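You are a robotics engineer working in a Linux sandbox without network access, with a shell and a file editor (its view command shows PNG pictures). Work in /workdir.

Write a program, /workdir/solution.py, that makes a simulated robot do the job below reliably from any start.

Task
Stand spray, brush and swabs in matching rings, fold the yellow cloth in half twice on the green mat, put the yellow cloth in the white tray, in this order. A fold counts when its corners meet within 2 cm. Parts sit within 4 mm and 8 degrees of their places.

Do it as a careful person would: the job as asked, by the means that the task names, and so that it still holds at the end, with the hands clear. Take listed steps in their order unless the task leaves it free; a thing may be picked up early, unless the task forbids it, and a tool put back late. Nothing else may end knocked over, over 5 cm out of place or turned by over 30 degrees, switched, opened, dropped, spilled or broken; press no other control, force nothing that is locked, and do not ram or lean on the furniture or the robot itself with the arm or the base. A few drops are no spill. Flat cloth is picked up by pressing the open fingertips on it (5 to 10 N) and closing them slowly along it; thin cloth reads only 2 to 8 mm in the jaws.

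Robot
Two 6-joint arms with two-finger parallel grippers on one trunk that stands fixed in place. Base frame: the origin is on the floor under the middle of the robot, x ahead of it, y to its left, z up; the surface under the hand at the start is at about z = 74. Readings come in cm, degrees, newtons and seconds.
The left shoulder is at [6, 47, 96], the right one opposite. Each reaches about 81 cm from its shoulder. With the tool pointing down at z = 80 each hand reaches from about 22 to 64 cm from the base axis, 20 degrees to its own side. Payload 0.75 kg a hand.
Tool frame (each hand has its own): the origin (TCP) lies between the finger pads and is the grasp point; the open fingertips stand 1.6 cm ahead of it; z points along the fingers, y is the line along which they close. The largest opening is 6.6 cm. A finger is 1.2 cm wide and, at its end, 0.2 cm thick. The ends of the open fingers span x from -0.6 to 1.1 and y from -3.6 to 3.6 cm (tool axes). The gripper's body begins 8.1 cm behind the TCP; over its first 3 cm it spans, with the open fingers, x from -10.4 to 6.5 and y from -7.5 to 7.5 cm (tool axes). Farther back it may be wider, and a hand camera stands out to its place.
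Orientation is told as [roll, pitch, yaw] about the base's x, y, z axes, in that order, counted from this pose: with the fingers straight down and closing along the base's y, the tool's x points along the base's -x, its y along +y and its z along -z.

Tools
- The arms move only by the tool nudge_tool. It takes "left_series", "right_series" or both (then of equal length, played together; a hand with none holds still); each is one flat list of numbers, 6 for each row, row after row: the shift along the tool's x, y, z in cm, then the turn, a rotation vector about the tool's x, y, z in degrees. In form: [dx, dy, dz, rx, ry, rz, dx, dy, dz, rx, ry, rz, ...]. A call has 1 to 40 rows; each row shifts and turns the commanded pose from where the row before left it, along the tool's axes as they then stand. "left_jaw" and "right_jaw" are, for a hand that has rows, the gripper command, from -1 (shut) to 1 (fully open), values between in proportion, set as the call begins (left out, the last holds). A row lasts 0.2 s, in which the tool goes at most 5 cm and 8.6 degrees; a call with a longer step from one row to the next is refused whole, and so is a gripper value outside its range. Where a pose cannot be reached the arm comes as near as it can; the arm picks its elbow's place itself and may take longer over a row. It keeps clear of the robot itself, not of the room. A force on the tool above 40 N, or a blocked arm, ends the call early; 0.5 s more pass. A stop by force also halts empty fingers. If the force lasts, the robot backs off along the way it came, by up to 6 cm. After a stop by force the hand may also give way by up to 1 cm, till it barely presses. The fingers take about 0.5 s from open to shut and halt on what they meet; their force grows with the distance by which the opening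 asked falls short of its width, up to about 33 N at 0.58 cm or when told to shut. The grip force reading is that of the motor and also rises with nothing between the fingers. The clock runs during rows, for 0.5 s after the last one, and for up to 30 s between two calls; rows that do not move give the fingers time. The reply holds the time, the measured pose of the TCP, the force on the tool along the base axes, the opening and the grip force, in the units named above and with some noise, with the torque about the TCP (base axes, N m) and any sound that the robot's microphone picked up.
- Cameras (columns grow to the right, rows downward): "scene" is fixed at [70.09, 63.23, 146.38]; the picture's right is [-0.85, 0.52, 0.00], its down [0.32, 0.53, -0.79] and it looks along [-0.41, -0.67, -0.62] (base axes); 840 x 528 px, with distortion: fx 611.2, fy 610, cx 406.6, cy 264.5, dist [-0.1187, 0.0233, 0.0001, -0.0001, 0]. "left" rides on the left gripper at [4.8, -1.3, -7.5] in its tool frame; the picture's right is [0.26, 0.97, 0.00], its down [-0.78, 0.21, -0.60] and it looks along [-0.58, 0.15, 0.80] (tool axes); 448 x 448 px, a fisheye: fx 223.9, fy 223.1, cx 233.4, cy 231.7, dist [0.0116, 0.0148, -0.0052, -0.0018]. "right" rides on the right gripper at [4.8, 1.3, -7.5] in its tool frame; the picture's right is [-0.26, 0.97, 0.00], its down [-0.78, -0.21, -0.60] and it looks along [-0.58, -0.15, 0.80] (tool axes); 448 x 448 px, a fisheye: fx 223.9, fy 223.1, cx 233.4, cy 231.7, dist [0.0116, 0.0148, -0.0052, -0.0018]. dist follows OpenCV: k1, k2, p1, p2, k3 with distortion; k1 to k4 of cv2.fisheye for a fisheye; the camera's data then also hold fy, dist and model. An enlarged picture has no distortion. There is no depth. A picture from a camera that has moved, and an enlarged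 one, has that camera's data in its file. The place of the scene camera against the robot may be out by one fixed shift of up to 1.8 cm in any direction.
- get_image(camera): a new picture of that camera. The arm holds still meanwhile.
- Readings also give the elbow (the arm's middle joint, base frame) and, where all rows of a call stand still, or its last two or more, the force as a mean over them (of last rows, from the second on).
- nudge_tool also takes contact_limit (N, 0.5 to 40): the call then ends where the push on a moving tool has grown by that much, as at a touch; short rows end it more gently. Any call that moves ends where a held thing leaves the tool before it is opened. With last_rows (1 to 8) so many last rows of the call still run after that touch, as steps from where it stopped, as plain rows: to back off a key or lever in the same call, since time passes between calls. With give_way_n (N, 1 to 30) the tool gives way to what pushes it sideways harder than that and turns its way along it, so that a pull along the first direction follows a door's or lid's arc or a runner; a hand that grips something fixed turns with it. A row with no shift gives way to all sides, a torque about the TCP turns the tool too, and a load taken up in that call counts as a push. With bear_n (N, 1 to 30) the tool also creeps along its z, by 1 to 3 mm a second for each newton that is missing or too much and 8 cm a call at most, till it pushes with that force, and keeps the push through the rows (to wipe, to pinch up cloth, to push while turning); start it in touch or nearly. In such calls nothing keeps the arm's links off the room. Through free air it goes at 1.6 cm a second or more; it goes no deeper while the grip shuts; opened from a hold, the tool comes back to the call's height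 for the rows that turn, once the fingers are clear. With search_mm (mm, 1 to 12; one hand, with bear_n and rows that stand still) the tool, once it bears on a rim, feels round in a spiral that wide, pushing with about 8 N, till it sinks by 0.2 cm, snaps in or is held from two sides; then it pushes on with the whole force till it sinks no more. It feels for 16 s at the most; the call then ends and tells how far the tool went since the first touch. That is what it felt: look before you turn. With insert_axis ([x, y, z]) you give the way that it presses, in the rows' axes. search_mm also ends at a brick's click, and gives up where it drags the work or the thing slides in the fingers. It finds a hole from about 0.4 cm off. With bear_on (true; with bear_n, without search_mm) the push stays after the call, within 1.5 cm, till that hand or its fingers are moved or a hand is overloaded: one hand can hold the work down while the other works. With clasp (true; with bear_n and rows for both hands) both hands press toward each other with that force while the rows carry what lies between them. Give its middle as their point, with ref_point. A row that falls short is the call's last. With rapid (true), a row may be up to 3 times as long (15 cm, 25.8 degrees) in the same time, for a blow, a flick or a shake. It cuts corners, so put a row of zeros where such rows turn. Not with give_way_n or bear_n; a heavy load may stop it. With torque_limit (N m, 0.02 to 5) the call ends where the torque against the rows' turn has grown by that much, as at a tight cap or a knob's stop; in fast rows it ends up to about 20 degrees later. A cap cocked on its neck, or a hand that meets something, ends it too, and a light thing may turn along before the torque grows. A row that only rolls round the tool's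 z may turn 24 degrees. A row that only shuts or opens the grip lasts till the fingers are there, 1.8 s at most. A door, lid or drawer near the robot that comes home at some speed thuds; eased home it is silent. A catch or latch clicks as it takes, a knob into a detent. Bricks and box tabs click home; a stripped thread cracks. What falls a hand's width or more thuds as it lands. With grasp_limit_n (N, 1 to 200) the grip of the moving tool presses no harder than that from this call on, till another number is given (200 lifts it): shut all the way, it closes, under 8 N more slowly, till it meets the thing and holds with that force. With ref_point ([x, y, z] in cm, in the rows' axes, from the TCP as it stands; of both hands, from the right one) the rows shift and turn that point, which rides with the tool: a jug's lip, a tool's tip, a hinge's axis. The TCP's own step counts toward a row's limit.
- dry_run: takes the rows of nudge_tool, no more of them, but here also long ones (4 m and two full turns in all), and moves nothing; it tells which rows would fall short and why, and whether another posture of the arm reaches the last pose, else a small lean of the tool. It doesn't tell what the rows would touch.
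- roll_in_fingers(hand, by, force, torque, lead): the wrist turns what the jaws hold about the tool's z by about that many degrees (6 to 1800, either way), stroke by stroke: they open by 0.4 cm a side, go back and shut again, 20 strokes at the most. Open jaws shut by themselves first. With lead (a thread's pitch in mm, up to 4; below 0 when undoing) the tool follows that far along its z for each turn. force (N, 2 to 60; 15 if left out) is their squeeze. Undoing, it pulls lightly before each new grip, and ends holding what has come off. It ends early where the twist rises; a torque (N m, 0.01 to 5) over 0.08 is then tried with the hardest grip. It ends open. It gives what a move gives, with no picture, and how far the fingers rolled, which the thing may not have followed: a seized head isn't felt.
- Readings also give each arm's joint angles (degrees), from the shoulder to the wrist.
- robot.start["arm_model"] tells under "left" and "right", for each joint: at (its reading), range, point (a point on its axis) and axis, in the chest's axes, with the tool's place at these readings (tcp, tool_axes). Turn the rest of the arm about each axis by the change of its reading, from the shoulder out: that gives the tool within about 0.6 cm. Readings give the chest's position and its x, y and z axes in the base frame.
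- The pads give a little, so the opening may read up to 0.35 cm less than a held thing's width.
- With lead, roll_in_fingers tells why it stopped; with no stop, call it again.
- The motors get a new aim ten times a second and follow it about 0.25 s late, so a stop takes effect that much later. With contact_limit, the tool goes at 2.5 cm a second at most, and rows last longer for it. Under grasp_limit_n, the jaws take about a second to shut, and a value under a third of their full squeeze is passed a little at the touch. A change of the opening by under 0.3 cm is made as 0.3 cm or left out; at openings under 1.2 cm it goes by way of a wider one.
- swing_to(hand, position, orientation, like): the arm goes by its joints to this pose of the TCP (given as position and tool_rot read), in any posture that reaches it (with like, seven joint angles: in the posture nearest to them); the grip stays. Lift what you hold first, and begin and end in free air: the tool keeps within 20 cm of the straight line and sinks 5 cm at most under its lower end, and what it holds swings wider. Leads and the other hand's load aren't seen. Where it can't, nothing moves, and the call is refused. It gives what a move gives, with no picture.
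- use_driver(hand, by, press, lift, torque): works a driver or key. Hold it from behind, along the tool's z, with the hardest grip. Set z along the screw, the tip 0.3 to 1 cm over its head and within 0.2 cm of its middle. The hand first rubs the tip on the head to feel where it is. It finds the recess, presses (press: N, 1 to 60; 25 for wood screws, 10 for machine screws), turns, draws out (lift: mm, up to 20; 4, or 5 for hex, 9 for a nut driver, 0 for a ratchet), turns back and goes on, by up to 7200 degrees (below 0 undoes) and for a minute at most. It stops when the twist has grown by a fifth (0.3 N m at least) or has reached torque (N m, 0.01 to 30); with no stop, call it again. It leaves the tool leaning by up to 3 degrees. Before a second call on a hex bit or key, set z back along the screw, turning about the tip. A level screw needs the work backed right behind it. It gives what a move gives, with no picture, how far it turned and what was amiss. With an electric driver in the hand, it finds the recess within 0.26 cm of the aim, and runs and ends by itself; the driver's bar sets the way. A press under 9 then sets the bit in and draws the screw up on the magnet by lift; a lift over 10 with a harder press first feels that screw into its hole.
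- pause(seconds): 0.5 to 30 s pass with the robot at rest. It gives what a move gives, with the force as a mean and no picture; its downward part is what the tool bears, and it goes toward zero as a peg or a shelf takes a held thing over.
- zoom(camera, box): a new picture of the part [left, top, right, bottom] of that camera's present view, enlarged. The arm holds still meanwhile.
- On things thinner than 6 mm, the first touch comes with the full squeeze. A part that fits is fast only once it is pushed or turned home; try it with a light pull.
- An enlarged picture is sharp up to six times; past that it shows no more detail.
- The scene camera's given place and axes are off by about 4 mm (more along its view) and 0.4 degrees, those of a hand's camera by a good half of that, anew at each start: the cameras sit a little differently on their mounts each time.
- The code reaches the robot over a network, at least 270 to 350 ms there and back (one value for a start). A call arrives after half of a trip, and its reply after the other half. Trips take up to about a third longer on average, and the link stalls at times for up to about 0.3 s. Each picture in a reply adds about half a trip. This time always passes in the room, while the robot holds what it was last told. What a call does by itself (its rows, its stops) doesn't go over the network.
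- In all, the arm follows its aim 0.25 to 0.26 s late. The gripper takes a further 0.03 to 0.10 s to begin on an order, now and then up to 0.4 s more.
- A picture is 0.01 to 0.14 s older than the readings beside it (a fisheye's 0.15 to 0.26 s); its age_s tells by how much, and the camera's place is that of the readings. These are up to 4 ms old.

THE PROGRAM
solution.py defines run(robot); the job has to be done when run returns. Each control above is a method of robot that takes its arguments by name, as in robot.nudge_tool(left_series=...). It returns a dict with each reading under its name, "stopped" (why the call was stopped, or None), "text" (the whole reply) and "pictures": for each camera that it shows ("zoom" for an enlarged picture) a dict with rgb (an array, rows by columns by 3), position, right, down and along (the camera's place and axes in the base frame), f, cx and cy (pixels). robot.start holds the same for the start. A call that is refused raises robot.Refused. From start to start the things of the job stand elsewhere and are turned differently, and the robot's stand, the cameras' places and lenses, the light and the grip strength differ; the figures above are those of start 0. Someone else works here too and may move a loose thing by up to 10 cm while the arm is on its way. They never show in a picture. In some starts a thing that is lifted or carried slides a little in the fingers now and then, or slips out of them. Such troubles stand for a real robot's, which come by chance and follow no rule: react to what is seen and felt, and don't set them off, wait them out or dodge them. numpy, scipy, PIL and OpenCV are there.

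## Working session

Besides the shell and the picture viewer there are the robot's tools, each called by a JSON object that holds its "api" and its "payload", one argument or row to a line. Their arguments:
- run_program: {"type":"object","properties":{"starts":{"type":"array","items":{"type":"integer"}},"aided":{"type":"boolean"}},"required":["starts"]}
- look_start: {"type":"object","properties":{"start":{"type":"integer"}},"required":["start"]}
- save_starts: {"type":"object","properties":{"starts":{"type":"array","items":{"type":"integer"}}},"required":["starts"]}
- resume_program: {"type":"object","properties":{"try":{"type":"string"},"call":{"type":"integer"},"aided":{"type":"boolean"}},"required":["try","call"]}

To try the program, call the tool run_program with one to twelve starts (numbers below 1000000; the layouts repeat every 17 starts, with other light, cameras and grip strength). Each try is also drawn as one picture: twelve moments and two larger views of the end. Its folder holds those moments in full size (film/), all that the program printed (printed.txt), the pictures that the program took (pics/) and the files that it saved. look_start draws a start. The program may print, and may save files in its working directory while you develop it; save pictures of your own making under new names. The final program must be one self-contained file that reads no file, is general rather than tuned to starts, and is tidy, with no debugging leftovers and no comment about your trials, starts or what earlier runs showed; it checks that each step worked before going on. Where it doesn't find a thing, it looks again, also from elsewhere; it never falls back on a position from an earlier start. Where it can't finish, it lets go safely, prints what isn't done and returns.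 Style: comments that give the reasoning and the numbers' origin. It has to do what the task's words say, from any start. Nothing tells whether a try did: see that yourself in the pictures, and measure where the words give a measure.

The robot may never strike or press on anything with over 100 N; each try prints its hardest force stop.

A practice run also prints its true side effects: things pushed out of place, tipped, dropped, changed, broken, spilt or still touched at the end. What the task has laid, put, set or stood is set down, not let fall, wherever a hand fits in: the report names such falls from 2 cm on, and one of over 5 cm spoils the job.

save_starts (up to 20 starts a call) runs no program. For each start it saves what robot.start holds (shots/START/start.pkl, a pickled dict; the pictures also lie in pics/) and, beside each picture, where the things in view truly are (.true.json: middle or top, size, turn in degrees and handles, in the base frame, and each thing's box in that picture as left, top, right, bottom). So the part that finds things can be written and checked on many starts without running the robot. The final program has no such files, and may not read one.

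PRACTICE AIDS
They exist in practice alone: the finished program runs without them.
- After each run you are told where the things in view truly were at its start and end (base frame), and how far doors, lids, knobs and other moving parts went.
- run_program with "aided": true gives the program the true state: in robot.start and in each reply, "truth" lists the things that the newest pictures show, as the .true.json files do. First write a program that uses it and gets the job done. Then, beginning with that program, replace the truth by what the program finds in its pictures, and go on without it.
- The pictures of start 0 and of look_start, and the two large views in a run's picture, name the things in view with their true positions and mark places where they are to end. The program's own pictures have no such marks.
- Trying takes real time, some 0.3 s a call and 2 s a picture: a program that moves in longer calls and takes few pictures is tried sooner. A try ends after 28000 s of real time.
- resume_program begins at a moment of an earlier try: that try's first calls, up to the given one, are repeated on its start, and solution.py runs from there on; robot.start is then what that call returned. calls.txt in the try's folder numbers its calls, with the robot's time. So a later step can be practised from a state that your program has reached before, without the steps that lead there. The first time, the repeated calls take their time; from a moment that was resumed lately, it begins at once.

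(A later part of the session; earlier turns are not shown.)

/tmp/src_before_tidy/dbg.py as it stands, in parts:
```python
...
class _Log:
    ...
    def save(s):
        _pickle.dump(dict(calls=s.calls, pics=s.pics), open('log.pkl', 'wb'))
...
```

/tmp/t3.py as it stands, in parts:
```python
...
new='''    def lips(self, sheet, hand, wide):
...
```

{"api": "run_program", "payload": {
  "starts": [100223,100224,100225,100226,100227,100228,100229,100230,100231,100232,100233,100234]
}}

```text
start 100223: the program ran to its end; ended at 425 s after 223 calls; force stops 0; side effects: none; picture: runs/101_start100223/film.png
truly, at the start (base frame, cm): screen spray middle [59.1, -27.2, 79.6], turned 175.0 degrees; dust brush middle [71.4, -20.6, 78.2], turned 16.0 degrees; swab tube middle [63.8, -17.4, 78.0], turned 33.0 degrees; yellow cloth middle [46.0, 5.9, 74.3], its own corners [[28.0, 21.4, 74.3], [30.7, -10.8, 74.3], [62.9, -8.9, 74.3], [60.3, 23.3, 74.3]], 100% lying open; green mat top [47.3, 8.0, 74.2], turned 90.0 degrees; white tray top [39.1, -25.0, 74.4], turned 90.0 degrees; minus contact middle [35.6, -83.1, 75.5], turned -90.0 degrees; bridge contact middle [42.2, -83.1, 75.5], turned -90.0 degrees; contact rest middle [44.8, -85.5, 74.5], turned -90.0 degrees; lower battery shell middle [44.8, -64.0, 74.6], turned -90.0 degrees; white tray middle [41.8, -25.0, 75.7], turned -90.0 degrees; upper battery shell middle [56.3, -64.0, 74.7], turned -90.0 degrees; battery cell middle [34.8, -43.0, 75.5], turned -90.0 degrees; battery cell middle [38.8, -43.0, 75.5], turned 90.0 degrees; battery cell middle [42.8, -43.0, 75.5], turned 90.0 degrees
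truly, at the end (base frame, cm): screen spray middle [52.0, -18.6, 80.0], turned -174.0 degrees; dust brush middle [52.0, -25.3, 78.6], turned 27.0 degrees; swab tube middle [51.9, -31.3, 78.4], turned 42.0 degrees; yellow cloth middle [38.5, -25.5, 74.9], its own corners [[46.5, -18.2, 74.5], [46.7, -18.2, 74.9], [46.0, -16.8, 74.8], [45.4, -18.0, 74.7]], 27% lying open; green mat top [47.3, 8.0, 74.2], turned 90.0 degrees; white tray top [39.1, -25.0, 74.4], turned 90.0 degrees; white tray middle [41.8, -25.0, 75.7], turned -90.0 degrees; battery cell middle [34.8, -43.0, 75.5], turned -90.0 degrees; battery cell middle [38.8, -43.0, 75.5], turned 90.0 degrees; battery cell middle [42.8, -43.0, 75.5], turned 90.0 degrees; cell rest middle [44.8, -43.0, 74.5], turned -90.0 degrees; battery cell middle [46.8, -43.0, 75.5], turned -90.0 degrees; port board middle [48.8, 58.8, 75.6], turned -90.0 degrees; battery cell middle [50.8, -43.0, 75.5], turned -90.0 degrees; battery cell middle [54.8, -43.0, 75.5], turned 90.0 degrees; loudspeaker middle [54.7, 58.8, 75.7], turned -90.0 degrees
The job is done.

start 100224: the program ran to its end; ended at 435 s after 233 calls; force stops 0; side effects: none; picture: runs/101_start100224/film.png
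truly, at the start (base frame, cm): screen spray middle [60.0, -22.8, 79.6], turned 149.0 degrees; dust brush middle [60.8, -35.2, 78.2], turned -93.0 degrees; swab tube middle [68.4, -33.7, 78.0], turned -13.0 degrees; yellow cloth middle [45.0, 10.9, 74.3], its own corners [[26.7, 25.9, 74.3], [30.1, -6.2, 74.3], [62.2, -3.5, 74.3], [58.8, 28.6, 74.3]], 100% lying open; green mat top [47.3, 8.0, 74.2], turned 90.0 degrees; white tray top [39.1, -25.0, 74.4], turned 90.0 degrees; white tray middle [41.8, -25.0, 75.7], turned -90.0 degrees; battery cell middle [38.8, -43.0, 75.5], turned 90.0 degrees; battery cell middle [42.8, -43.0, 75.5], turned 90.0 degrees; battery cell middle [34.8, -43.0, 75.5], turned -90.0 degrees; battery cell middle [46.8, -43.0, 75.5], turned -90.0 degrees; cell rest middle [44.8, -43.0, 74.5], turned -90.0 degrees; battery cell middle [50.8, -43.0, 75.5], turned -90.0 degrees; battery cell middle [54.8, -43.0, 75.5], turned 90.0 degrees
truly, at the end (base frame, cm): screen spray middle [51.9, -18.6, 80.0], turned 157.0 degrees; dust brush middle [52.0, -25.1, 78.6], turned -64.0 degrees; swab tube middle [51.9, -31.5, 78.4], turned 18.0 degrees; yellow cloth middle [38.7, -24.9, 74.9], its own corners [[46.8, -17.4, 74.5], [46.5, -17.4, 75.0], [46.7, -17.4, 74.9], [46.3, -17.3, 74.6]], 26% lying open; green mat top [47.3, 8.0, 74.2], turned 90.0 degrees; white tray top [39.1, -25.0, 74.4], turned 90.0 degrees; white tray middle [41.8, -25.0, 75.7], turned -90.0 degrees; battery cell middle [34.8, -43.0, 75.5], turned -90.0 degrees; battery cell middle [38.8, -43.0, 75.5], turned 90.0 degrees; battery cell middle [42.8, -43.0, 75.5], turned 90.0 degrees; cell rest middle [44.8, -43.0, 74.5], turned -90.0 degrees; battery cell middle [46.8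, -43.0, 75.5], turned -90.0 degrees; port board middle [48.8, 58.8, 75.6], turned -90.0 degrees; battery cell middle [50.8, -43.0, 75.5], turned -90.0 degrees; loudspeaker middle [54.7, 58.8, 75.7], turned -90.0 degrees; battery cell middle [54.8, -43.0, 75.5], turned 90.0 degrees
The job is done.

start 100225: the program ran to its end; ended at 440 s after 224 calls; force stops 0; side effects: none; picture: runs/101_start100225/film.png
truly, at the start (base frame, cm): screen spray middle [68.1, -14.7, 79.6], turned 152.0 degrees; dust brush middle [72.3, -28.3, 78.2], turned -13.0 degrees; swab tube middle [62.2, -30.9, 78.0], turned -96.0 degrees; yellow cloth middle [45.4, 7.4, 74.3], its own corners [[27.6, 23.0, 74.3], [29.9, -9.2, 74.3], [62.2, -7.6, 74.3], [59.8, 24.7, 74.3]], 100% lying open; green mat top [47.3, 8.0, 74.2], turned 90.0 degrees; white tray top [39.1, -25.0, 74.4], turned 90.0 degrees; white tray middle [41.8, -25.0, 75.7], turned -90.0 degrees; battery cell middle [42.8, -43.0, 75.5], turned 90.0 degrees; battery cell middle [46.8, -43.0, 75.5], turned -90.0 degrees; battery cell middle [38.8, -43.0, 75.5], turned 90.0 degrees; battery cell middle [50.8, -43.0, 75.5], turned -90.0 degrees; cell rest middle [44.8, -43.0, 74.5], turned -90.0 degrees; battery cell middle [34.8, -43.0, 75.5], turned -90.0 degrees; battery cell middle [54.8, -43.0, 75.5], turned 90.0 degrees; lower battery shell middle [44.8, -64.0, 74.6], turned -90.0 degrees; upper battery shell middle [56.3, -64.0, 74.7], turned -90.0 degrees
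truly, at the end (base frame, cm): screen spray middle [52.1, -18.7, 80.0], turned 132.0 degrees; dust brush middle [51.9, -25.2, 78.6], turned -8.0 degrees; swab tube middle [51.9, -31.5, 78.4], turned -68.0 degrees; yellow cloth middle [38.5, -25.6, 74.9], its own corners [[46.5, -18.1, 74.5], [46.6, -18.0, 75.0], [45.9, -17.0, 74.8], [45.9, -18.3, 74.7]], 27% lying open; green mat top [47.3, 8.0, 74.2], turned 90.0 degrees; white tray top [39.1, -25.0, 74.4], turned 90.0 degrees; white tray middle [41.8, -25.0, 75.7], turned -90.0 degrees; battery cell middle [34.8, -43.0, 75.5], turned -90.0 degrees; battery cell middle [38.8, -43.0, 75.5], turned 90.0 degrees; battery cell middle [42.8, -43.0, 75.5], turned 90.0 degrees; cell rest middle [44.8, -43.0, 74.5], turned -90.0 degrees; battery cell middle [46.8, -43.0, 75.5], turned -90.0 degrees; port board middle [48.8, 58.8, 75.6], turned -90.0 degrees; battery cell middle [50.8, -43.0, 75.5], turned -90.0 degrees; loudspeaker middle [54.7, 58.8, 75.7], turned -90.0 degrees; battery cell middle [54.8, -43.0, 75.5], turned 90.0 degrees
The job is done.

start 100226: the program ran to its end; ended at 364 s after 207 calls; force stops 0; side effects: none; picture: runs/101_start100226/film.png
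truly, at the start (base frame, cm): screen spray middle [59.4, -21.9, 79.6], turned -11.0 degrees; dust brush middle [61.1, -36.8, 78.2], turned 155.0 degrees; swab tube middle [58.9, -27.8, 78.0], turned -26.0 degrees; yellow cloth middle [45.3, 7.2, 74.3], its own corners [[26.5, 21.6, 74.3], [31.0, -10.4, 74.3], [63.0, -6.6, 74.3], [58.5, 25.4, 74.3]], 100% lying open; green mat top [47.3, 8.0, 74.2], turned 90.0 degrees; white tray top [39.1, -25.0, 74.4], turned 90.0 degrees; minus contact middle [35.6, -83.1, 75.5], turned -90.0 degrees; bridge contact middle [42.2, -83.1, 75.5], turned -90.0 degrees; contact rest middle [44.8, -85.5, 74.5], turned -90.0 degrees; lower battery shell middle [44.8, -64.0, 74.6], turned -90.0 degrees; white tray middle [41.8, -25.0, 75.7], turned -90.0 degrees; upper battery shell middle [56.3, -64.0, 74.7], turned -90.0 degrees; battery cell middle [34.8, -43.0, 75.5], turned -90.0 degrees
truly, at the end (base frame, cm): screen spray middle [51.9, -18.7, 80.0], turned 59.0 degrees; dust brush middle [52.0, -25.3, 78.6], turned -170.0 degrees; swab tube middle [51.9, -31.3, 78.4], turned -45.0 degrees; yellow cloth middle [35.9, 15.7, 74.8], its own corners [[43.7, 23.2, 74.3], [43.7, 23.1, 74.5], [41.8, 24.8, 74.3], [42.9, 23.1, 74.5]], 27% lying open; green mat top [47.3, 8.0, 74.2], turned 90.0 degrees; white tray top [39.1, -25.0, 74.4], turned 90.0 degrees; white tray middle [41.8, -25.0, 75.7], turned -90.0 degrees; battery cell middle [34.8, -43.0, 75.5], turned -90.0 degrees; battery cell middle [38.8, -43.0, 75.5], turned 90.0 degrees; battery cell middle [42.8, -43.0, 75.5], turned 90.0 degrees; cell rest middle [44.8, -43.0, 74.5], turned -90.0 degrees; battery cell middle [46.8, -43.0, 75.5], turned -90.0 degrees; port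 board middle [48.8, 58.8, 75.6], turned -90.0 degrees; battery cell middle [50.8, -43.0, 75.5], turned -90.0 degrees; loudspeaker middle [54.7, 58.8, 75.7], turned -90.0 degrees; battery cell middle [54.8, -43.0, 75.5], turned 90.0 degrees
Stopped: the corners of the second fold don't meet. Not done: fold it in half again; put it in the tray.

start 100227: the program ran to its end; ended at 355 s after 199 calls; force stops 0; side effects: none; picture: runs/101_start100227/film.png
truly, at the start (base frame, cm): screen spray middle [67.5, -30.7, 79.6], turned 66.0 degrees; dust brush middle [62.2, -31.6, 78.2], turned 88.0 degrees; swab tube middle [62.9, -17.7, 78.0], turned 175.0 degrees; yellow cloth middle [49.0, 7.6, 74.3], its own corners [[30.0, 21.7, 74.3], [34.9, -10.2, 74.3], [66.9, -6.0, 74.3], [62.0, 26.0, 74.3]], 100% lying open; green mat top [47.3, 8.0, 74.2], turned 90.0 degrees; white tray top [39.1, -25.0, 74.4], turned 90.0 degrees; white tray middle [41.8, -25.0, 75.7], turned -90.0 degrees; battery cell middle [38.8, -43.0, 75.5], turned 90.0 degrees; battery cell middle [42.8, -43.0, 75.5], turned 90.0 degrees; battery cell middle [34.8, -43.0, 75.5], turned -90.0 degrees; battery cell middle [46.8, -43.0, 75.5], turned -90.0 degrees; cell rest middle [44.8, -43.0, 74.5], turned -90.0 degrees; battery cell middle [50.8, -43.0, 75.5], turned -90.0 degrees; battery cell middle [54.8, -43.0, 75.5], turned 90.0 degrees
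truly, at the end (base frame, cm): screen spray middle [52.1, -18.5, 80.0], turned 96.0 degrees; dust brush middle [51.9, -25.2, 78.6], turned 113.0 degrees; swab tube middle [52.0, -31.3, 78.4], turned 179.0 degrees; yellow cloth middle [36.2, 15.5, 74.7], its own corners [[43.9, 23.3, 74.3], [44.4, 22.7, 75.0], [42.9, 24.2, 74.5], [44.0, 23.0, 74.5]], 28% lying open; green mat top [47.3, 8.0, 74.2], turned 90.0 degrees; white tray top [39.1, -25.0, 74.4], turned 90.0 degrees; white tray middle [41.8, -25.0, 75.7], turned -90.0 degrees; battery cell middle [34.8, -43.0, 75.5], turned -90.0 degrees; battery cell middle [38.8, -43.0, 75.5], turned 90.0 degrees; battery cell middle [42.8, -43.0, 75.5], turned 90.0 degrees; cell rest middle [44.8, -43.0, 74.5], turned -90.0 degrees; battery cell middle [46.8, -43.0, 75.5], turned -90.0 degrees; port board middle [48.8, 58.8, 75.6], turned -90.0 degrees; battery cell middle [50.8, -43.0, 75.5], turned -90.0 degrees; loudspeaker middle [54.7, 58.8, 75.7], turned -90.0 degrees; battery cell middle [54.8, -43.0, 75.5], turned 90.0 degrees
Stopped: the corners of the second fold don't meet. Not done: fold it in half again; put it in the tray.

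start 100228: the program ran to its end; ended at 419 s after 224 calls; force stops 0; side effects: none; picture: runs/101_start100228/film.png
truly, at the start (base frame, cm): screen spray middle [66.5, -18.6, 79.6], turned 165.0 degrees; dust brush middle [65.7, -30.4, 78.2], turned -76.0 degrees; swab tube middle [60.9, -41.2, 78.0], turned 7.0 degrees; yellow cloth middle [45.7, 5.7, 74.3], its own corners [[27.6, 21.0, 74.3], [30.5, -11.2, 74.3], [62.7, -9.0, 74.3], [59.8, 23.2, 74.3]], 100% lying open; green mat top [47.3, 8.0, 74.2], turned 90.0 degrees; white tray top [39.1, -25.0, 74.4], turned 90.0 degrees; battery cell middle [34.8, -43.0, 75.5], turned -90.0 degrees; battery cell middle [38.8, -43.0, 75.5], turned 90.0 degrees; battery cell middle [42.8, -43.0, 75.5], turned 90.0 degrees; battery cell middle [46.8, -43.0, 75.5], turned -90.0 degrees; white tray middle [41.8, -25.0, 75.7], turned -90.0 degrees; cell rest middle [44.8, -43.0, 74.5], turned -90.0 degrees; battery cell middle [50.8, -43.0, 75.5], turned -90.0 degrees; battery cell middle [54.8, -43.0, 75.5], turned 90.0 degrees; lower battery shell middle [44.8, -64.0, 74.6], turned -90.0 degrees; upper battery shell middle [56.3, -64.0, 74.7], turned -90.0 degrees
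truly, at the end (base frame, cm): screen spray middle [52.0, -18.6, 80.0], turned 171.0 degrees; dust brush middle [52.1, -25.1, 78.6], turned -46.0 degrees; swab tube middle [52.1, -31.3, 78.4], turned 45.0 degrees; yellow cloth middle [39.4, -25.9, 74.8], its own corners [[47.0, -18.3, 74.5], [47.1, -18.0, 74.9], [46.4, -17.0, 74.8], [46.3, -18.2, 74.6]], 27% lying open; green mat top [47.3, 8.0, 74.2], turned 90.0 degrees; white tray top [39.2, -25.0, 74.4], turned 90.0 degrees; white tray middle [41.9, -25.0, 75.7], turned -90.0 degrees; battery cell middle [34.8, -43.0, 75.5], turned -90.0 degrees; battery cell middle [38.8, -43.0, 75.5], turned 90.0 degrees; battery cell middle [42.8, -43.0, 75.5], turned 90.0 degrees; cell rest middle [44.8, -43.0, 74.5], turned -90.0 degrees; battery cell middle [46.8, -43.0, 75.5], turned -90.0 degrees; port board middle [48.8, 58.8, 75.6], turned -90.0 degrees; battery cell middle [50.8, -43.0, 75.5], turned -90.0 degrees; loudspeaker middle [54.7, 58.8, 75.7], turned -90.0 degrees; battery cell middle [54.8, -43.0, 75.5], turned 90.0 degrees
The job is done.

start 100229: the program ran to its end; ended at 417 s after 223 calls; force stops 0; side effects: none; picture: runs/101_start100229/film.png
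truly, at the start (base frame, cm): screen spray middle [63.2, -22.2, 79.6], turned 116.0 degrees; dust brush middle [67.5, -30.3, 78.2], turned -115.0 degrees; swab tube middle [58.8, -28.6, 78.0], turned 77.0 degrees; yellow cloth middle [46.5, 6.3, 74.3], its own corners [[28.2, 21.4, 74.3], [31.5, -10.8, 74.3], [63.7, -8.2, 74.3], [60.4, 24.0, 74.3]], 100% lying open; green mat top [47.3, 8.0, 74.2], turned 90.0 degrees; white tray top [39.1, -25.0, 74.4], turned 90.0 degrees; white tray middle [41.8, -25.0, 75.7], turned -90.0 degrees; battery cell middle [34.8, -43.0, 75.5], turned -90.0 degrees; battery cell middle [38.8, -43.0, 75.5], turned 90.0 degrees; battery cell middle [42.8, -43.0, 75.5], turned 90.0 degrees; battery cell middle [46.8, -43.0, 75.5], turned -90.0 degrees; cell rest middle [44.8, -43.0, 74.5], turned -90.0 degrees; battery cell middle [50.8, -43.0, 75.5], turned -90.0 degrees; battery cell middle [54.8, -43.0, 75.5], turned 90.0 degrees
truly, at the end (base frame, cm): screen spray middle [51.9, -18.5, 80.0], turned 125.0 degrees; dust brush middle [51.9, -25.1, 78.6], turned -95.0 degrees; swab tube middle [51.9, -31.4, 78.4], turned 62.0 degrees; yellow cloth middle [37.9, -25.7, 74.8], its own corners [[45.3, -17.1, 74.5], [44.9, -17.4, 74.9], [44.3, -16.9, 74.8], [44.4, -17.2, 74.7]], 26% lying open; green mat top [47.3, 8.0, 74.2], turned 90.0 degrees; white tray top [39.1, -25.0, 74.4], turned 90.0 degrees; white tray middle [41.8, -25.0, 75.7], turned -90.0 degrees; battery cell middle [34.8, -43.0, 75.5], turned -90.0 degrees; battery cell middle [38.8, -43.0, 75.5], turned 90.0 degrees; battery cell middle [42.8, -43.0, 75.5], turned 90.0 degrees; cell rest middle [44.8, -43.0, 74.5], turned -90.0 degrees; battery cell middle [46.8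, -43.0, 75.5], turned -90.0 degrees; port board middle [48.8, 58.8, 75.6], turned -90.0 degrees; battery cell middle [50.8, -43.0, 75.5], turned -90.0 degrees; loudspeaker middle [54.7, 58.8, 75.7], turned -90.0 degrees; battery cell middle [54.8, -43.0, 75.5], turned 90.0 degrees
The job is done.

start 100230: the program ran to its end; ended at 439 s after 226 calls; force stops 1, the hardest at 43 N; side effects: none; picture: runs/101_start100230/film.png
truly, at the start (base frame, cm): screen spray middle [65.6, -42.1, 79.6], turned 99.0 degrees; dust brush middle [62.4, -29.7, 78.2], turned -149.0 degrees; swab tube middle [59.4, -42.3, 78.0], turned 51.0 degrees; yellow cloth middle [46.4, 0.3, 74.3], its own corners [[29.2, 16.6, 74.3], [30.3, -15.7, 74.3], [62.6, -15.3, 74.3], [61.5, 17.0, 74.3]], 100% lying open; green mat top [47.3, -2.0, 74.2], turned 90.0 degrees; white tray top [39.1, -35.0, 74.4], turned 90.0 degrees; white tray middle [41.8, -35.0, 75.7], turned -90.0 degrees; battery cell middle [34.8, -53.0, 75.5], turned -90.0 degrees; battery cell middle [38.8, -53.0, 75.5], turned 90.0 degrees; battery cell middle [42.8, -53.0, 75.5], turned 90.0 degrees; battery cell middle [46.8, -53.0, 75.5], turned -90.0 degrees; cell rest middle [44.8, -53.0, 74.5], turned -90.0 degrees; battery cell middle [50.8, -53.0, 75.5], turned -90.0 degrees; battery cell middle [54.8, -53.0, 75.5], turned 90.0 degrees
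truly, at the end (base frame, cm): screen spray middle [52.1, -28.7, 80.0], turned 130.0 degrees; dust brush middle [52.0, -35.3, 78.6], turned -134.0 degrees; swab tube middle [52.0, -41.5, 78.4], turned 87.0 degrees; yellow cloth middle [38.2, -35.2, 74.9], its own corners [[46.3, -27.9, 74.5], [46.6, -28.6, 74.9], [46.3, -27.8, 74.9], [46.0, -27.7, 74.6]], 27% lying open; green mat top [47.3, -2.0, 74.2], turned 90.0 degrees; white tray top [39.1, -35.0, 74.4], turned 90.0 degrees; white tray middle [41.8, -35.0, 75.7], turned -90.0 degrees; battery cell middle [34.8, -53.0, 75.5], turned -90.0 degrees; battery cell middle [38.8, -53.0, 75.5], turned 90.0 degrees; battery cell middle [42.8, -53.0, 75.5], turned 90.0 degrees; cell rest middle [44.8, -53.0, 74.5], turned -90.0 degrees; battery cell middle [46.8, -53.0, 75.5], turned -90.0 degrees; port board middle [48.8, 48.8, 75.6], turned -90.0 degrees; battery cell middle [50.8, -53.0, 75.5], turned -90.0 degrees; battery cell middle [54.8, -53.0, 75.5], turned 90.0 degrees; loudspeaker middle [54.7, 48.8, 75.7], turned -90.0 degrees
The job is done.

start 100231: the program ran to its end; ended at 417 s after 226 calls; force stops 0; side effects: none; picture: runs/101_start100231/film.png
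truly, at the start (base frame, cm): screen spray middle [60.3, -24.6, 79.6], turned 162.0 degrees; dust brush middle [66.1, -20.1, 78.2], turned 82.0 degrees; swab tube middle [71.7, -24.4, 78.0], turned -24.0 degrees; yellow cloth middle [45.5, 6.0, 74.3], its own corners [[27.3, 21.2, 74.3], [30.4, -11.0, 74.3], [62.6, -8.5, 74.3], [59.5, 23.6, 74.3]], 100% lying open; green mat top [47.3, 8.0, 74.2], turned 90.0 degrees; white tray top [39.1, -25.0, 74.4], turned 90.0 degrees; white tray middle [41.8, -25.0, 75.7], turned -90.0 degrees; battery cell middle [34.8, -43.0, 75.5], turned -90.0 degrees; battery cell middle [38.8, -43.0, 75.5], turned 90.0 degrees; battery cell middle [42.8, -43.0, 75.5], turned 90.0 degrees; battery cell middle [46.8, -43.0, 75.5], turned -90.0 degrees; cell rest middle [44.8, -43.0, 74.5], turned -90.0 degrees; battery cell middle [50.8, -43.0, 75.5], turned -90.0 degrees; battery cell middle [54.8, -43.0, 75.5], turned 90.0 degrees
truly, at the end (base frame, cm): screen spray middle [52.0, -18.6, 80.0], turned 171.0 degrees; dust brush middle [51.9, -25.2, 78.6], turned 102.0 degrees; swab tube middle [51.9, -31.4, 78.4], turned 1.0 degrees; yellow cloth middle [38.7, -24.2, 74.9], its own corners [[46.8, -16.9, 74.5], [47.3, -17.0, 74.7], [46.2, -15.8, 74.8], [46.4, -17.3, 74.7]], 27% lying open; green mat top [47.3, 8.0, 74.2], turned 90.0 degrees; white tray top [39.1, -25.0, 74.4], turned 90.0 degrees; white tray middle [41.8, -25.0, 75.7], turned -90.0 degrees; battery cell middle [34.8, -43.0, 75.5], turned -90.0 degrees; battery cell middle [38.8, -43.0, 75.5], turned 90.0 degrees; battery cell middle [42.8, -43.0, 75.5], turned 90.0 degrees; cell rest middle [44.8, -43.0, 74.5], turned -90.0 degrees; battery cell middle [46.8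, -43.0, 75.5], turned -90.0 degrees; port board middle [48.8, 58.8, 75.6], turned -90.0 degrees; battery cell middle [50.8, -43.0, 75.5], turned -90.0 degrees; battery cell middle [54.8, -43.0, 75.5], turned 90.0 degrees; phone battery middle [48.7, 65.4, 75.7], turned -90.0 degrees
The job is done.

start 100232: the program ran to its end; ended at 427 s after 227 calls; force stops 0; side effects: none; picture: runs/101_start100232/film.png
truly, at the start (base frame, cm): screen spray middle [61.4, -45.0, 79.6], turned 40.0 degrees; dust brush middle [69.0, -16.5, 78.2], turned 88.0 degrees; swab tube middle [67.9, -31.0, 78.0], turned -88.0 degrees; yellow cloth middle [46.0, 7.0, 74.3], its own corners [[27.6, 22.0, 74.3], [31.1, -10.2, 74.3], [63.3, -7.4, 74.3], [59.8, 24.8, 74.3]], 100% lying open; green mat top [47.3, 8.0, 74.2], turned 90.0 degrees; white tray top [39.1, -25.0, 74.4], turned 90.0 degrees; minus contact middle [35.6, -83.1, 75.5], turned -90.0 degrees; bridge contact middle [42.2, -83.1, 75.5], turned -90.0 degrees; contact rest middle [44.8, -85.5, 74.5], turned -90.0 degrees; lower battery shell middle [44.8, -64.0, 74.6], turned -90.0 degrees; upper battery shell middle [56.3, -64.0, 74.7], turned -90.0 degrees; battery cell middle [34.8, -43.0, 75.5], turned -90.0 degrees
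truly, at the end (base frame, cm): screen spray middle [51.9, -18.6, 80.0], turned 76.0 degrees; dust brush middle [51.9, -25.1, 78.6], turned 119.0 degrees; swab tube middle [52.1, -31.4, 78.4], turned -60.0 degrees; yellow cloth middle [38.5, -25.5, 74.9], its own corners [[46.1, -17.5, 74.5], [46.5, -17.9, 74.8], [45.8, -17.2, 74.8], [45.3, -17.5, 74.7]], 26% lying open; green mat top [47.3, 8.0, 74.2], turned 90.0 degrees; white tray top [39.1, -25.0, 74.4], turned 90.0 degrees; white tray middle [41.8, -25.0, 75.7], turned -90.0 degrees; battery cell middle [34.8, -43.0, 75.5], turned -90.0 degrees; battery cell middle [38.8, -43.0, 75.5], turned 90.0 degrees; battery cell middle [42.8, -43.0, 75.5], turned 90.0 degrees; cell rest middle [44.8, -43.0, 74.5], turned -90.0 degrees; battery cell middle [46.8, -43.0, 75.5], turned -90.0 degrees; port board middle [48.8, 58.8, 75.6], turned -90.0 degrees; battery cell middle [50.8, -43.0, 75.5], turned -90.0 degrees; battery cell middle [54.8, -43.0, 75.5], turned 90.0 degrees; phone battery middle [48.7, 65.4, 75.7], turned -90.0 degrees
The job is done.

start 100233: the program ran to its end; ended at 432 s after 223 calls; force stops 0; side effects: none; picture: runs/101_start100233/film.png
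truly, at the start (base frame, cm): screen spray middle [67.2, -24.4, 79.6], turned -13.0 degrees; dust brush middle [61.3, -25.4, 78.2], turned -84.0 degrees; swab tube middle [62.6, -31.8, 78.0], turned 173.0 degrees; yellow cloth middle [46.0, 10.0, 74.3], its own corners [[29.6, 26.9, 74.3], [29.3, -5.4, 74.3], [61.6, -6.2, 74.3], [61.8, 26.1, 74.3]], 100% lying open; green mat top [47.3, 8.0, 74.2], turned 90.0 degrees; white tray top [39.1, -25.0, 74.4], turned 90.0 degrees; battery cell middle [42.8, -43.0, 75.5], turned 90.0 degrees; battery cell middle [46.8, -43.0, 75.5], turned -90.0 degrees; battery cell middle [38.8, -43.0, 75.5], turned 90.0 degrees; white tray middle [41.8, -25.0, 75.7], turned -90.0 degrees; battery cell middle [50.8, -43.0, 75.5], turned -90.0 degrees; cell rest middle [44.8, -43.0, 74.5], turned -90.0 degrees; battery cell middle [34.8, -43.0, 75.5], turned -90.0 degrees; battery cell middle [54.8, -43.0, 75.5], turned 90.0 degrees; lower battery shell middle [44.8, -64.0, 74.6], turned -90.0 degrees; upper battery shell middle [56.3, -64.0, 74.7], turned -90.0 degrees
truly, at the end (base frame, cm): screen spray middle [52.0, -18.6, 80.0], turned 19.0 degrees; dust brush middle [51.9, -25.2, 78.6], turned -38.0 degrees; swab tube middle [52.0, -31.3, 78.4], turned -159.0 degrees; yellow cloth middle [39.1, -24.5, 74.9], its own corners [[47.1, -17.4, 74.5], [47.1, -17.9, 75.0], [47.0, -16.2, 74.9], [46.6, -16.9, 74.6]], 27% lying open; green mat top [47.3, 8.0, 74.2], turned 90.0 degrees; white tray top [39.1, -25.0, 74.4], turned 90.0 degrees; white tray middle [41.8, -25.0, 75.7], turned -90.0 degrees; battery cell middle [34.8, -43.0, 75.5], turned -90.0 degrees; battery cell middle [38.8, -43.0, 75.5], turned 90.0 degrees; battery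 cell middle [42.8, -43.0, 75.5], turned 90.0 degrees; cell rest middle [44.8, -43.0, 74.5], turned -90.0 degrees; battery cell middle [46.8, -43.0, 75.5], turned -90.0 degrees; port board middle [48.8, 58.8, 75.6], turned -90.0 degrees; battery cell middle [50.8, -43.0, 75.5], turned -90.0 degrees; loudspeaker middle [54.7, 58.8, 75.7], turned -90.0 degrees; battery cell middle [54.8, -43.0, 75.5], turned 90.0 degrees
The job is done.

start 100234: the program ran to its end; ended at 432 s after 233 calls; force stops 0; side effects: none; picture: runs/101_start100234/film.png
truly, at the start (base frame, cm): screen spray middle [71.4, -23.9, 79.6], turned 0.0 degrees; dust brush middle [58.7, -35.9, 78.2], turned -178.0 degrees; swab tube middle [58.8, -26.3, 78.0], turned -145.0 degrees; yellow cloth middle [50.5, -1.5, 74.3], its own corners [[31.9, 13.1, 74.3], [35.9, -18.9, 74.3], [68.0, -15.5, 74.3], [64.0, 16.5, 74.3]], 100% lying open; green mat top [47.3, -2.0, 74.2], turned 90.0 degrees; white tray top [39.1, -35.0, 74.4], turned 90.0 degrees; white tray middle [41.8, -35.0, 75.7], turned -90.0 degrees; battery cell middle [38.8, -53.0, 75.5], turned 90.0 degrees; battery cell middle [34.8, -53.0, 75.5], turned -90.0 degrees; battery cell middle [42.8, -53.0, 75.5], turned 90.0 degrees; battery cell middle [46.8, -53.0, 75.5], turned -90.0 degrees; cell rest middle [44.8, -53.0, 74.5], turned -90.0 degrees; battery cell middle [50.8, -53.0, 75.5], turned -90.0 degrees; battery cell middle [54.8, -53.0, 75.5], turned 90.0 degrees
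truly, at the end (base frame, cm): screen spray middle [52.0, -28.5, 80.0], turned -17.0 degrees; dust brush middle [51.9, -35.2, 78.6], turned -159.0 degrees; swab tube middle [51.9, -41.3, 78.4], turned 166.0 degrees; yellow cloth middle [38.6, -35.3, 74.9], its own corners [[46.4, -27.4, 74.5], [46.0, -27.3, 74.9], [45.8, -27.0, 74.8], [46.0, -27.5, 74.7]], 26% lying open; green mat top [47.3, -2.0, 74.2], turned 90.0 degrees; white tray top [39.1, -35.0, 74.4], turned 90.0 degrees; white tray middle [41.8, -35.0, 75.7], turned -90.0 degrees; battery cell middle [34.8, -53.0, 75.5], turned -90.0 degrees; battery cell middle [38.8, -53.0, 75.5], turned 90.0 degrees; battery cell middle [42.8, -53.0, 75.5], turned 90.0 degrees; cell rest middle [44.8, -53.0, 74.5], turned -90.0 degrees; battery cell middle [46.8, -53.0, 75.5], turned -90.0 degrees; port board middle [48.8, 48.8, 75.6], turned -90.0 degrees; battery cell middle [50.8, -53.0, 75.5], turned -90.0 degrees; loudspeaker middle [54.7, 48.8, 75.7], turned -90.0 degrees; battery cell middle [54.8, -53.0, 75.5], turned 90.0 degrees
The job is done.
```

```bash
cd /workdir; cat src/x_undo.py; echo ------; cat src/g_cloth.py | sed -n 95,320p; ls runs/101_start100226 runs/101_start100226/pics | head -80
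```

```text
V = dict(bias=np.zeros(2), p2=((1.8, 2, 35, 4), (2.9, 2, 30, 5))[VAR % 2])
def run(robot):
    robot = LOG.wrap(robot)
    bench = Bench(robot); f = Folder(bench); rig = bench.rig
    try:
        bench.survey()
        bench.find_tray()
        def once():
            del f.square_up; return f.see(2)[0]
        f.square_up = once
        f.second_fold()
    except Trouble as trouble:
        P('Trouble', trouble)
    except Exception:
        import traceback; P('Error', traceback.format_exc()[-900:].replace('\n', ' '))
    LOG.save()
------


def edge_marks(view, guess, out, along):
    """A map round a guess, and on it marks over 0 where an edge that faces `out` runs for 2.5 cm up to the point.

    An edge on the layer under it shows as a thin shadow, 5 % darker or more; the nap varies by 2 %.
    """
    steps = np.arange(-7.5, 5, 0.05)
    grid = guess + steps[:, None, None] * out + steps[:, None] * along
    colours = view.colours(grid)
    cloth = is_cloth(view, grid) & view.shows(grid) & view.shows(grid + 0.5 * (out + along))
    light = np.log(np.array([colours[..., :2].sum(-1), colours[..., 2]]) + 20)
    before, earlier = np.roll(light, 4, 1), np.roll(light, 8, 1)
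    fall, in_blue = before - light - np.maximum(earlier - before, 0)
    # Where a bright camera clips red and green, the shadow shows in blue, in which the nap varies twice as much.
    clipped = (np.roll(colours[..., :2], 4, 0) > 240).mean(-1) * cloth
    fall = np.clip(fall + clipped * in_blue / 2, -0.03, 0.05) * np.roll(cloth, 4, 0)
    # Lines of 50 steps, at slants of up to 16 degrees.
    lines = [cv2.line(np.zeros((31, 51), np.float32), (48, 15), (0, 15 + rise), 1) for rise in range(-14, 15)]
    marks = np.max([cv2.filter2D(fall.astype(np.float32), -1, line / line.sum(), anchor=(50, 15)) for line in lines], 0)
    marks[:10] = marks[:, :50] = 0   # here the rolls and the lines leave the map
    return grid, marks - 0.028


def top_corner(view, guess, a, b):
    """The corner of the top layer, where edges that face a and b meet within 5 cm of a guess; or None.

    The top layer hides all that lies within its corner. So it is the innermost of the corners whose two edges
    run on inward past all the others; a lower corner that peeps out at one side has an edge that ends at it.
    """
    grid, side = edge_marks(view, guess, a, b)
    lip = edge_marks(view, guess, b, a)[1].T
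    marks = np.minimum(side, lip)
    count, labels = cv2.connectedComponents((marks > 0).astype(np.uint8))
    # A true corner's mark reaches 0.02; specks of the nap stay under 0.004.
    corners = [np.average(np.argwhere(labels == k), 0, marks[labels == k]).round().astype(int)
               for k in range(1, count) if marks[labels == k].max() > 0.005]
    if not corners:
        return None
    row, column = np.min(corners, 0)
    whole = [(i, j) for i, j in corners if min(side[i - 8:i + 9, column].max(), lip[row, j - 8:j + 9].max()) > 0]
    return grid[tuple(min(whole or corners, key=sum))]


# ---------------------------------------------------------------- touching the cloth

def smooth_step(x):
    x = np.clip(x, 0, 1)
    return x * x * (3 - 2 * x)


class Touch:
    """A hand's stance on the cloth: one fingertip on `spot`, the other toward `out` from it.

    A positive roll lowers the outer fingertip. Of the two yaws that close along `out`, the nearer to `yaw`
    is taken. Both tips must touch, so the tool may lean only in the plane of its pads: as near to `lean` as the
    arm allows. `force` is what the fingers are to press with, and `shift` the way that they are to slide.
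    """

    def __init__(self, hand, spot, out, yaw, force, roll=0.0, shift=np.zeros(3), lean=0):
        self.hand, self.spot, self.out, self.roll, self.force = hand, spot, out, roll, force
        self.yaw = min((bearing(out) + 90, bearing(out) - 90), key=lambda choice: abs(wrap(choice - yaw)))
        # The soft joints make 8 N from a command some 5 cm under the surface, so that must be in reach too.
        under = -UP * 0.75 * force
        for self.lean in sorted(range(-40, 41, 2), key=lambda choice: abs(choice - lean)) + [lean]:
            self.axes = self.rolled(roll)
            self.tip = np.array([np.clip(0.06 * self.lean, -0.6, 0.6), 0, TIP])   # leaning, a tip stands on its corner
            self.feasible = all(hand.reaches(self.pose(spot + offset, self.axes))
                                for offset in (UP * 5, under, under + shift))
            if self.feasible:
                break

    def rolled(self, roll, share=0.0):
        """The tool's axes at a roll, with a share of the lean taken out."""
        return turn(np.cross(UP, self.out) * roll) @ tool_axes(self.yaw, self.lean * (1 - share))

    def pose(self, point, axes):
        return point - axes @ self.tip, axes

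    def within_reach(self, point, axes):
        return self.hand.within_reach(self.pose(point, axes), self.tip)

    def middle(self, opening):
        """Where the middle between the tips belongs at an opening: the inner one on its spot, neither in the mat."""
        rise, run = opening * np.sin(np.radians(self.roll)), opening * np.cos(np.radians(self.roll))
        return at_height(self.spot + self.out * run / 2, max(self.spot[2], MAT_TOP + rise) - rise / 2)

    @property
    def point(self):
        """The middle between the fingertips."""
        return self.hand.pose[0] + self.hand.pose[1] @ self.tip

    @property
    def holds(self):
        """Cloth in the jaws reads 0.12 or more, empty jaws read 0."""
        return self.hand.opening > 0.07


def hands_of(touches):
    return [touch.hand for touch in touches]


def jaws_of(touches, opening):
    return {touch.hand: opening for touch in touches}


def bearing_down(touches):
    """The options of a call that presses straight down, however the tools lean."""
    down = unit(sum(-UP @ t.hand.pose[1] for t in touches))
    return {"bear_n": touches[0].force, "insert_axis": down.round(3).tolist()}


class Fingers:
    """The small movements of which all work on the cloth is made, for one hand or for both at once."""

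    def __init__(self, bench):
        self.bench, self.rig = bench, bench.rig

    def hover(self, touches, opening, offset=UP * 4.5, shut=False):
        """Bring hands over their spots, and let their cameras tell where they truly are."""
        self.bench.travel({t.hand: t.pose(t.middle(opening) + offset, t.axes) for t in touches},
                          jaws=jaws_of(touches, 0 if shut else opening))
        return [self.bench.locate(t.hand) for t in touches]

    def press(self, touches, opening):
        """Set the fingertips down. Where they stop tells the hand's height better than its camera did."""
        self.rig.move({t.hand: [t.pose(t.middle(opening) + UP * height, t.axes) for height in (2.5, -0.2)]
                       for t in touches}, step=0.6, pressing=True, jaws=jaws_of(touches, opening))
        self.rig.stay(hands_of(touches), 7, **bearing_down(touches))
        for t in touches:
            miss = t.point - t.middle(opening)
            P('  touch', t.hand.name, t.lean, miss, LOG.calls[-1][t.hand.name]['F'])  # dbg
            if abs(miss[2]) < 1.2:   # farther off, it isn't the flat cloth that has stopped them
                t.hand.correct(-UP * (miss[2] + 0.07), np.eye(3))   # the cloth gives a little
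            t.spot = t.spot + level(miss)
            t.miss = miss @ t.out  # dbg

    def gather(self, touches):
        """Shut slowly while pressing, so that the cloth rises between the fingers."""
        for _ in range(3):   # the call may end early, when the ridge gives way in the jaws
            if not self.rig.stay(hands_of(touches), 14, jaws=jaws_of(touches, 0), grasp_limit_n=7.9,
                                 **bearing_down(touches)):
                break
        self.rig.stay(hands_of(touches), 3, jaws=jaws_of(touches, 0), grasp_limit_n=200)

    def sweep(self, touches, opening):
        """Shut by small steps while the hands follow, so that the inner fingers stay put."""
        for step in [*np.arange(opening - 0.7, 1.15, -0.7), 0]:   # the gripper takes no finer steps under 1.2
            self.rig.push({t.hand: at_height(t.middle(step) - t.point, (t.middle(step) - t.middle(opening))[2])
                           for t in touches}, 2, jaws=jaws_of(touches, step), grasp_limit_n=200,
                          **bearing_down(touches))
            opening = step
        self.rig.stay(hands_of(touches), 3, jaws=jaws_of(touches, 0))

    def stroke_stance(self, hand, spot, shift):
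        """The stance for a stroke that keeps the hand's housing clear of the things in the rings; or None."""
        radial, others = bearing(spot - hand.shoulder), self.bench.obstacles()
        for lean, yaw in product((0, 20, 32), radial + np.array([0, 30, -30, 60, -60, 90, -90])):
            t = Touch(hand, spot, heading(yaw + 90), yaw, 4, shift=shift, lean=lean)
            room = min(clearance(t.pose(point, t.axes), 0, others) for point in (spot, spot + shift))
            if t.feasible and room > 1.8:
                P('  stroke', hand.name, round(yaw - radial), t.lean, round(room, 1))  # dbg
                return t
        return None

    def drag(self, strokes, z):
        """Slide the top layer with shut fingers, by a (spot, shift) for each hand; the layers under it stay."""
        touches = [self.stroke_stance(hand, at_height(spot, z), shift) for hand, (spot, shift) in strokes.items()]
        touches = [t for t in touches if t]
        if not touches:
            return
        self.hover(touches, 0)
        self.press(touches, 0)
        goals = {t: t.point + strokes[t.hand][1] for t in touches}
        for _ in range(3):   # friction keeps a hand up to 0.5 cm behind its command
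            rest = {t.hand: level(goal - t.point) for t, goal in goals.items()}
            most = max(way @ unit(strokes[hand][1]) for hand, way in rest.items())
            if most < 0.15:
                break
            self.rig.push(rest, int(most / 0.5) + 1, **bearing_down(touches))
            P('  dragged', *[(t.point - goals[t])[:2].round(1) for t in touches])  # dbg
        for t in touches:
            t.spot = t.point
        self.lift(touches, 3)

    def lift(self, touches, height):
        """Pressing has crept the command down by an unknown length, so it is taken back until the tips rise."""
        for _ in range(5):
            for t in touches:
                t.hand.goal = t.hand.read
            self.rig.move({t.hand: [raised(t.hand.pose, max(height, 1.0))] for t in touches}, step=1.0)
            touches = [t for t in touches if t.point[2] < t.spot[2] + height / 3]
            if not touches:
                break

    def follow(self, touches, place, shares, step=1.2):
        """Lead the fingertips along place(touch, share) = (point, axes)."""
        return self.rig.move({t.hand: [t.within_reach(*place(t, share)) for share in shares] for t in touches},
                             step=step, hold=1)

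    def shift(self, touches, offset, step=1.0, **options):
        goals = {t.hand: [t.within_reach(t.point + offset, t.hand.pose[1])] for t in touches}
        self.rig.move(goals, step=step, **options)

    def let_go(self, touches):
        """Open a little, and wide once the tips are over the tray's rim; then feel whether the cloth came along."""
        for _ in range(3):
            for opening, rise in ((2.3, 1.5), (4.5, 4.0)):
                self.rig.stay(hands_of(touches), 3, jaws=jaws_of(touches, opening))
                self.shift(touches, UP * rise)
            self.rig.stay(hands_of(touches), 4, jaws=jaws_of(touches, 0))
            touches = [t for t in touches if t.holds]
            if not touches:
                return
            P('CLINGS')  # dbg
            self.shift(touches, -UP * 5)
        raise Trouble("the cloth clings to the fingers")

    def put_down(self):
        """Lower any cloth that is still in the fingers, and let go of it."""
        touches = [Touch(hand, hand.pose[0], heading(0), 0, 0) for hand in self.rig.hands if 0.07 < hand.opening < 1.0]
        if touches:
            self.shift(touches, UP * min(TRAY_RIM + 0.5 - min(t.point[2] for t in touches), 0))
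            self.let_go(touches)


runs/101_start100226:
calls.txt
film
film.png
pics
printed.txt
solution.py

runs/101_start100226/pics:
000_left.json
000_left.png
000_right.json
000_right.png
000_scene.json
000_scene.png
001_scene.json
001_scene.png
003_left.json
003_left.png
005_right.json
005_right.png
007_scene.json
007_scene.png
009_right.json
009_right.png
010_scene.json
010_scene.png
013_right.json
013_right.png
015_right.json
015_right.png
017_right.json
017_right.png
022_right.json
022_right.png
023_zoom.json
023_zoom.png
024_right.json
024_right.png
025_zoom.json
025_zoom.png
027_right.json
027_right.png
029_zoom.json
029_zoom.png
039_right.json
039_right.png
042_right.json
042_right.png
045_right.json
045_right.png
046_scene.json
046_scene.png
048_right.json
048_right.png
051_right.json
051_right.png
053_right.json
053_right.png
057_right.json
057_right.png
058_zoom.json
058_zoom.png
060_right.json
060_right.png
061_zoom.json
061_zoom.png
063_right.json
063_right.png
064_zoom.json
064_zoom.png
074_right.json
074_right.png
078_right.json
078_right.png
080_right.json
080_right.png
081_scene.json
081_scene.png
083_right.json
```

View /workdir/runs/101_start100226/film.png

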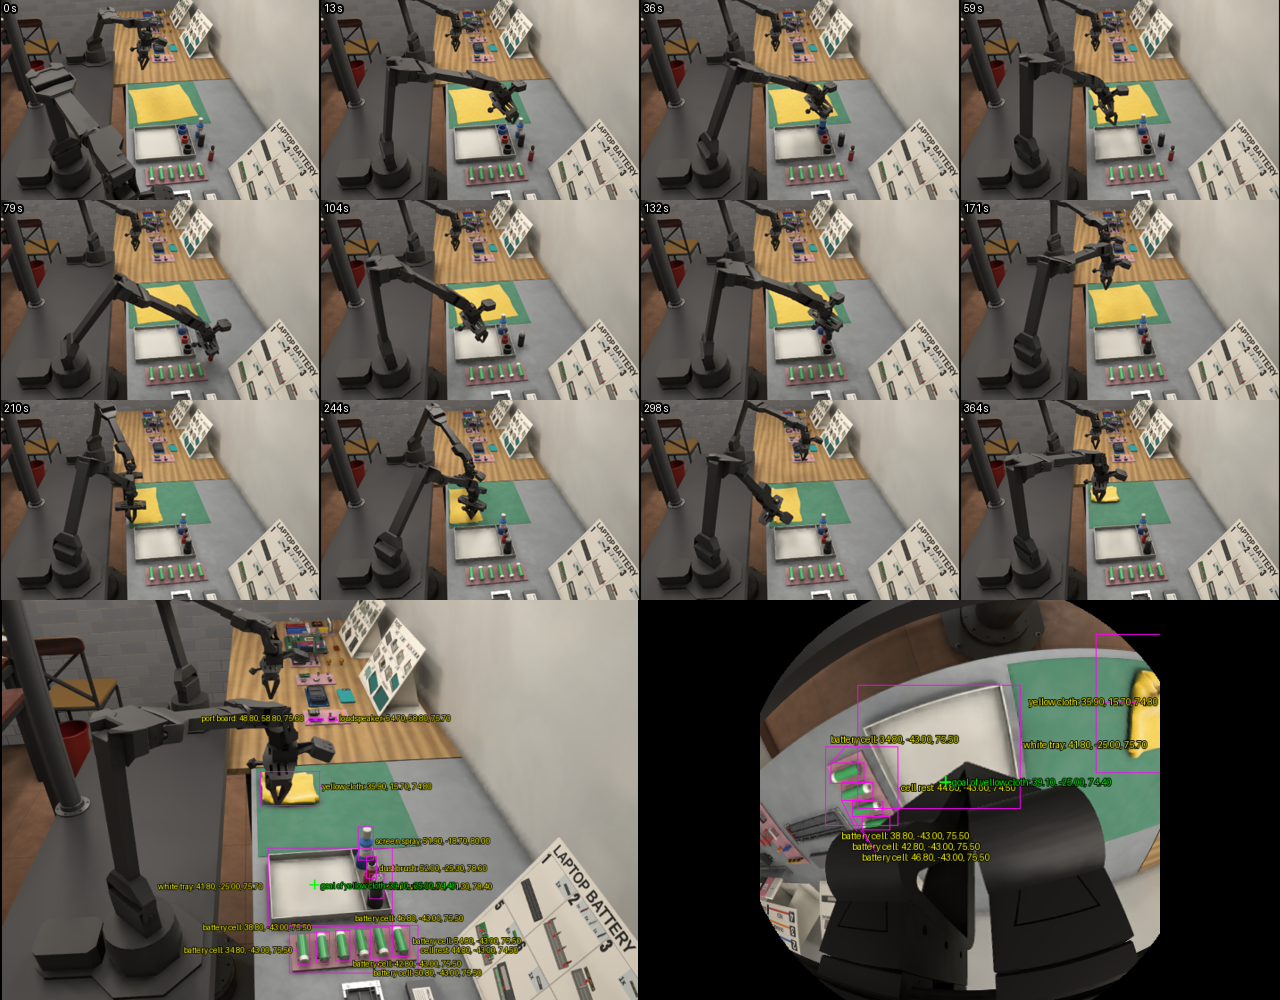

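```bash
cd /workdir; python3 - <<'E'
from PIL import Image, ImageDraw
import glob
rows=[]
for s in ('100226','100227'):
    fs=sorted(glob.glob(f'runs/101_start{s}/pics/*_zoom.png'))
    fs=[f for f in fs if int(f.split('/')[-1][:3])>125]
    print(s,[f.split('/')[-1][:3] for f in fs])
    rows.append(fs[-10:])
W=250
im=Image.new('RGB',(W*5,W*4))
for r,fs in enumerate(rows):
    for i,f in enumerate(fs):
        t=Image.open(f).resize((W,W)); ImageDraw.Draw(t).text((3,3),f.split('/')[-1][:3],fill=(255,0,0))
        im.paste(t,((i%5)*W,(2*r+i//5)*W))
im.save('/tmp/z.png')
E
ls runs | tail -130 | cut -c1-3 | uniq -c | tail -20; ls dev
```

```text
100226 ['153', '156', '172', '175', '191', '194', '197', '212', '214', '216', '227', '238']
100227 ['164', '167', '184', '187', '190', '205', '207', '209', '220', '231']
      3 085
     12 086
      8 087
      8 088
     12 089
     12 090
     10 091
     12 092
     12 093
     12 094
     12 095
      1 096
      1 097
      1 098
      1 099
      1 100
     12 101
c.sh
cam.py
cast.py
dr.py
e1.py
e2.py
e3.py
e4.py
e5.py
e6.py
e7.py
ed.py
f.sh
fit.py
g.sh
h_fold_058.py
hv.py
j1.py
j2.py
j3.py
kk.py
kv.py
lean2.py
lean3.py
lean4.py
lib0.py
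lib1.py
lint.py
lipv.py
lp.sh
lv.py
mk.sh
mont.py
nipres.py
ortho.py
rs.py
s10.py
s11.py
s12.py
s13.py
s14.py
s15.py
s16.py
s17.py
s18.py
s19.py
s2.py
s20.sh
s21.py
s22.py
s23.py
s3.py
s4.py
s5.py
s6.py
s7.py
s8.py
s9.py
sh.py
sol_048.py
src_064
src_073
src_075
src_081
src_084
sum.py
t1.py
t10.py
t11.py
t12.py
t13.py
t14.py
t2.py
t3.py
t4.py
t5.py
t6.py
t7.py
t8.py
t9.py
t_fall.py
t_fall2.py
t_held.py
t_home.py
t_off.py
t_roll.py
t_traytouch.py
t_up.py
tip.py
u1.py
u2.py
u3.py
u4.py
v.sh
var.json
w1.py
w2.py
w3.py
```

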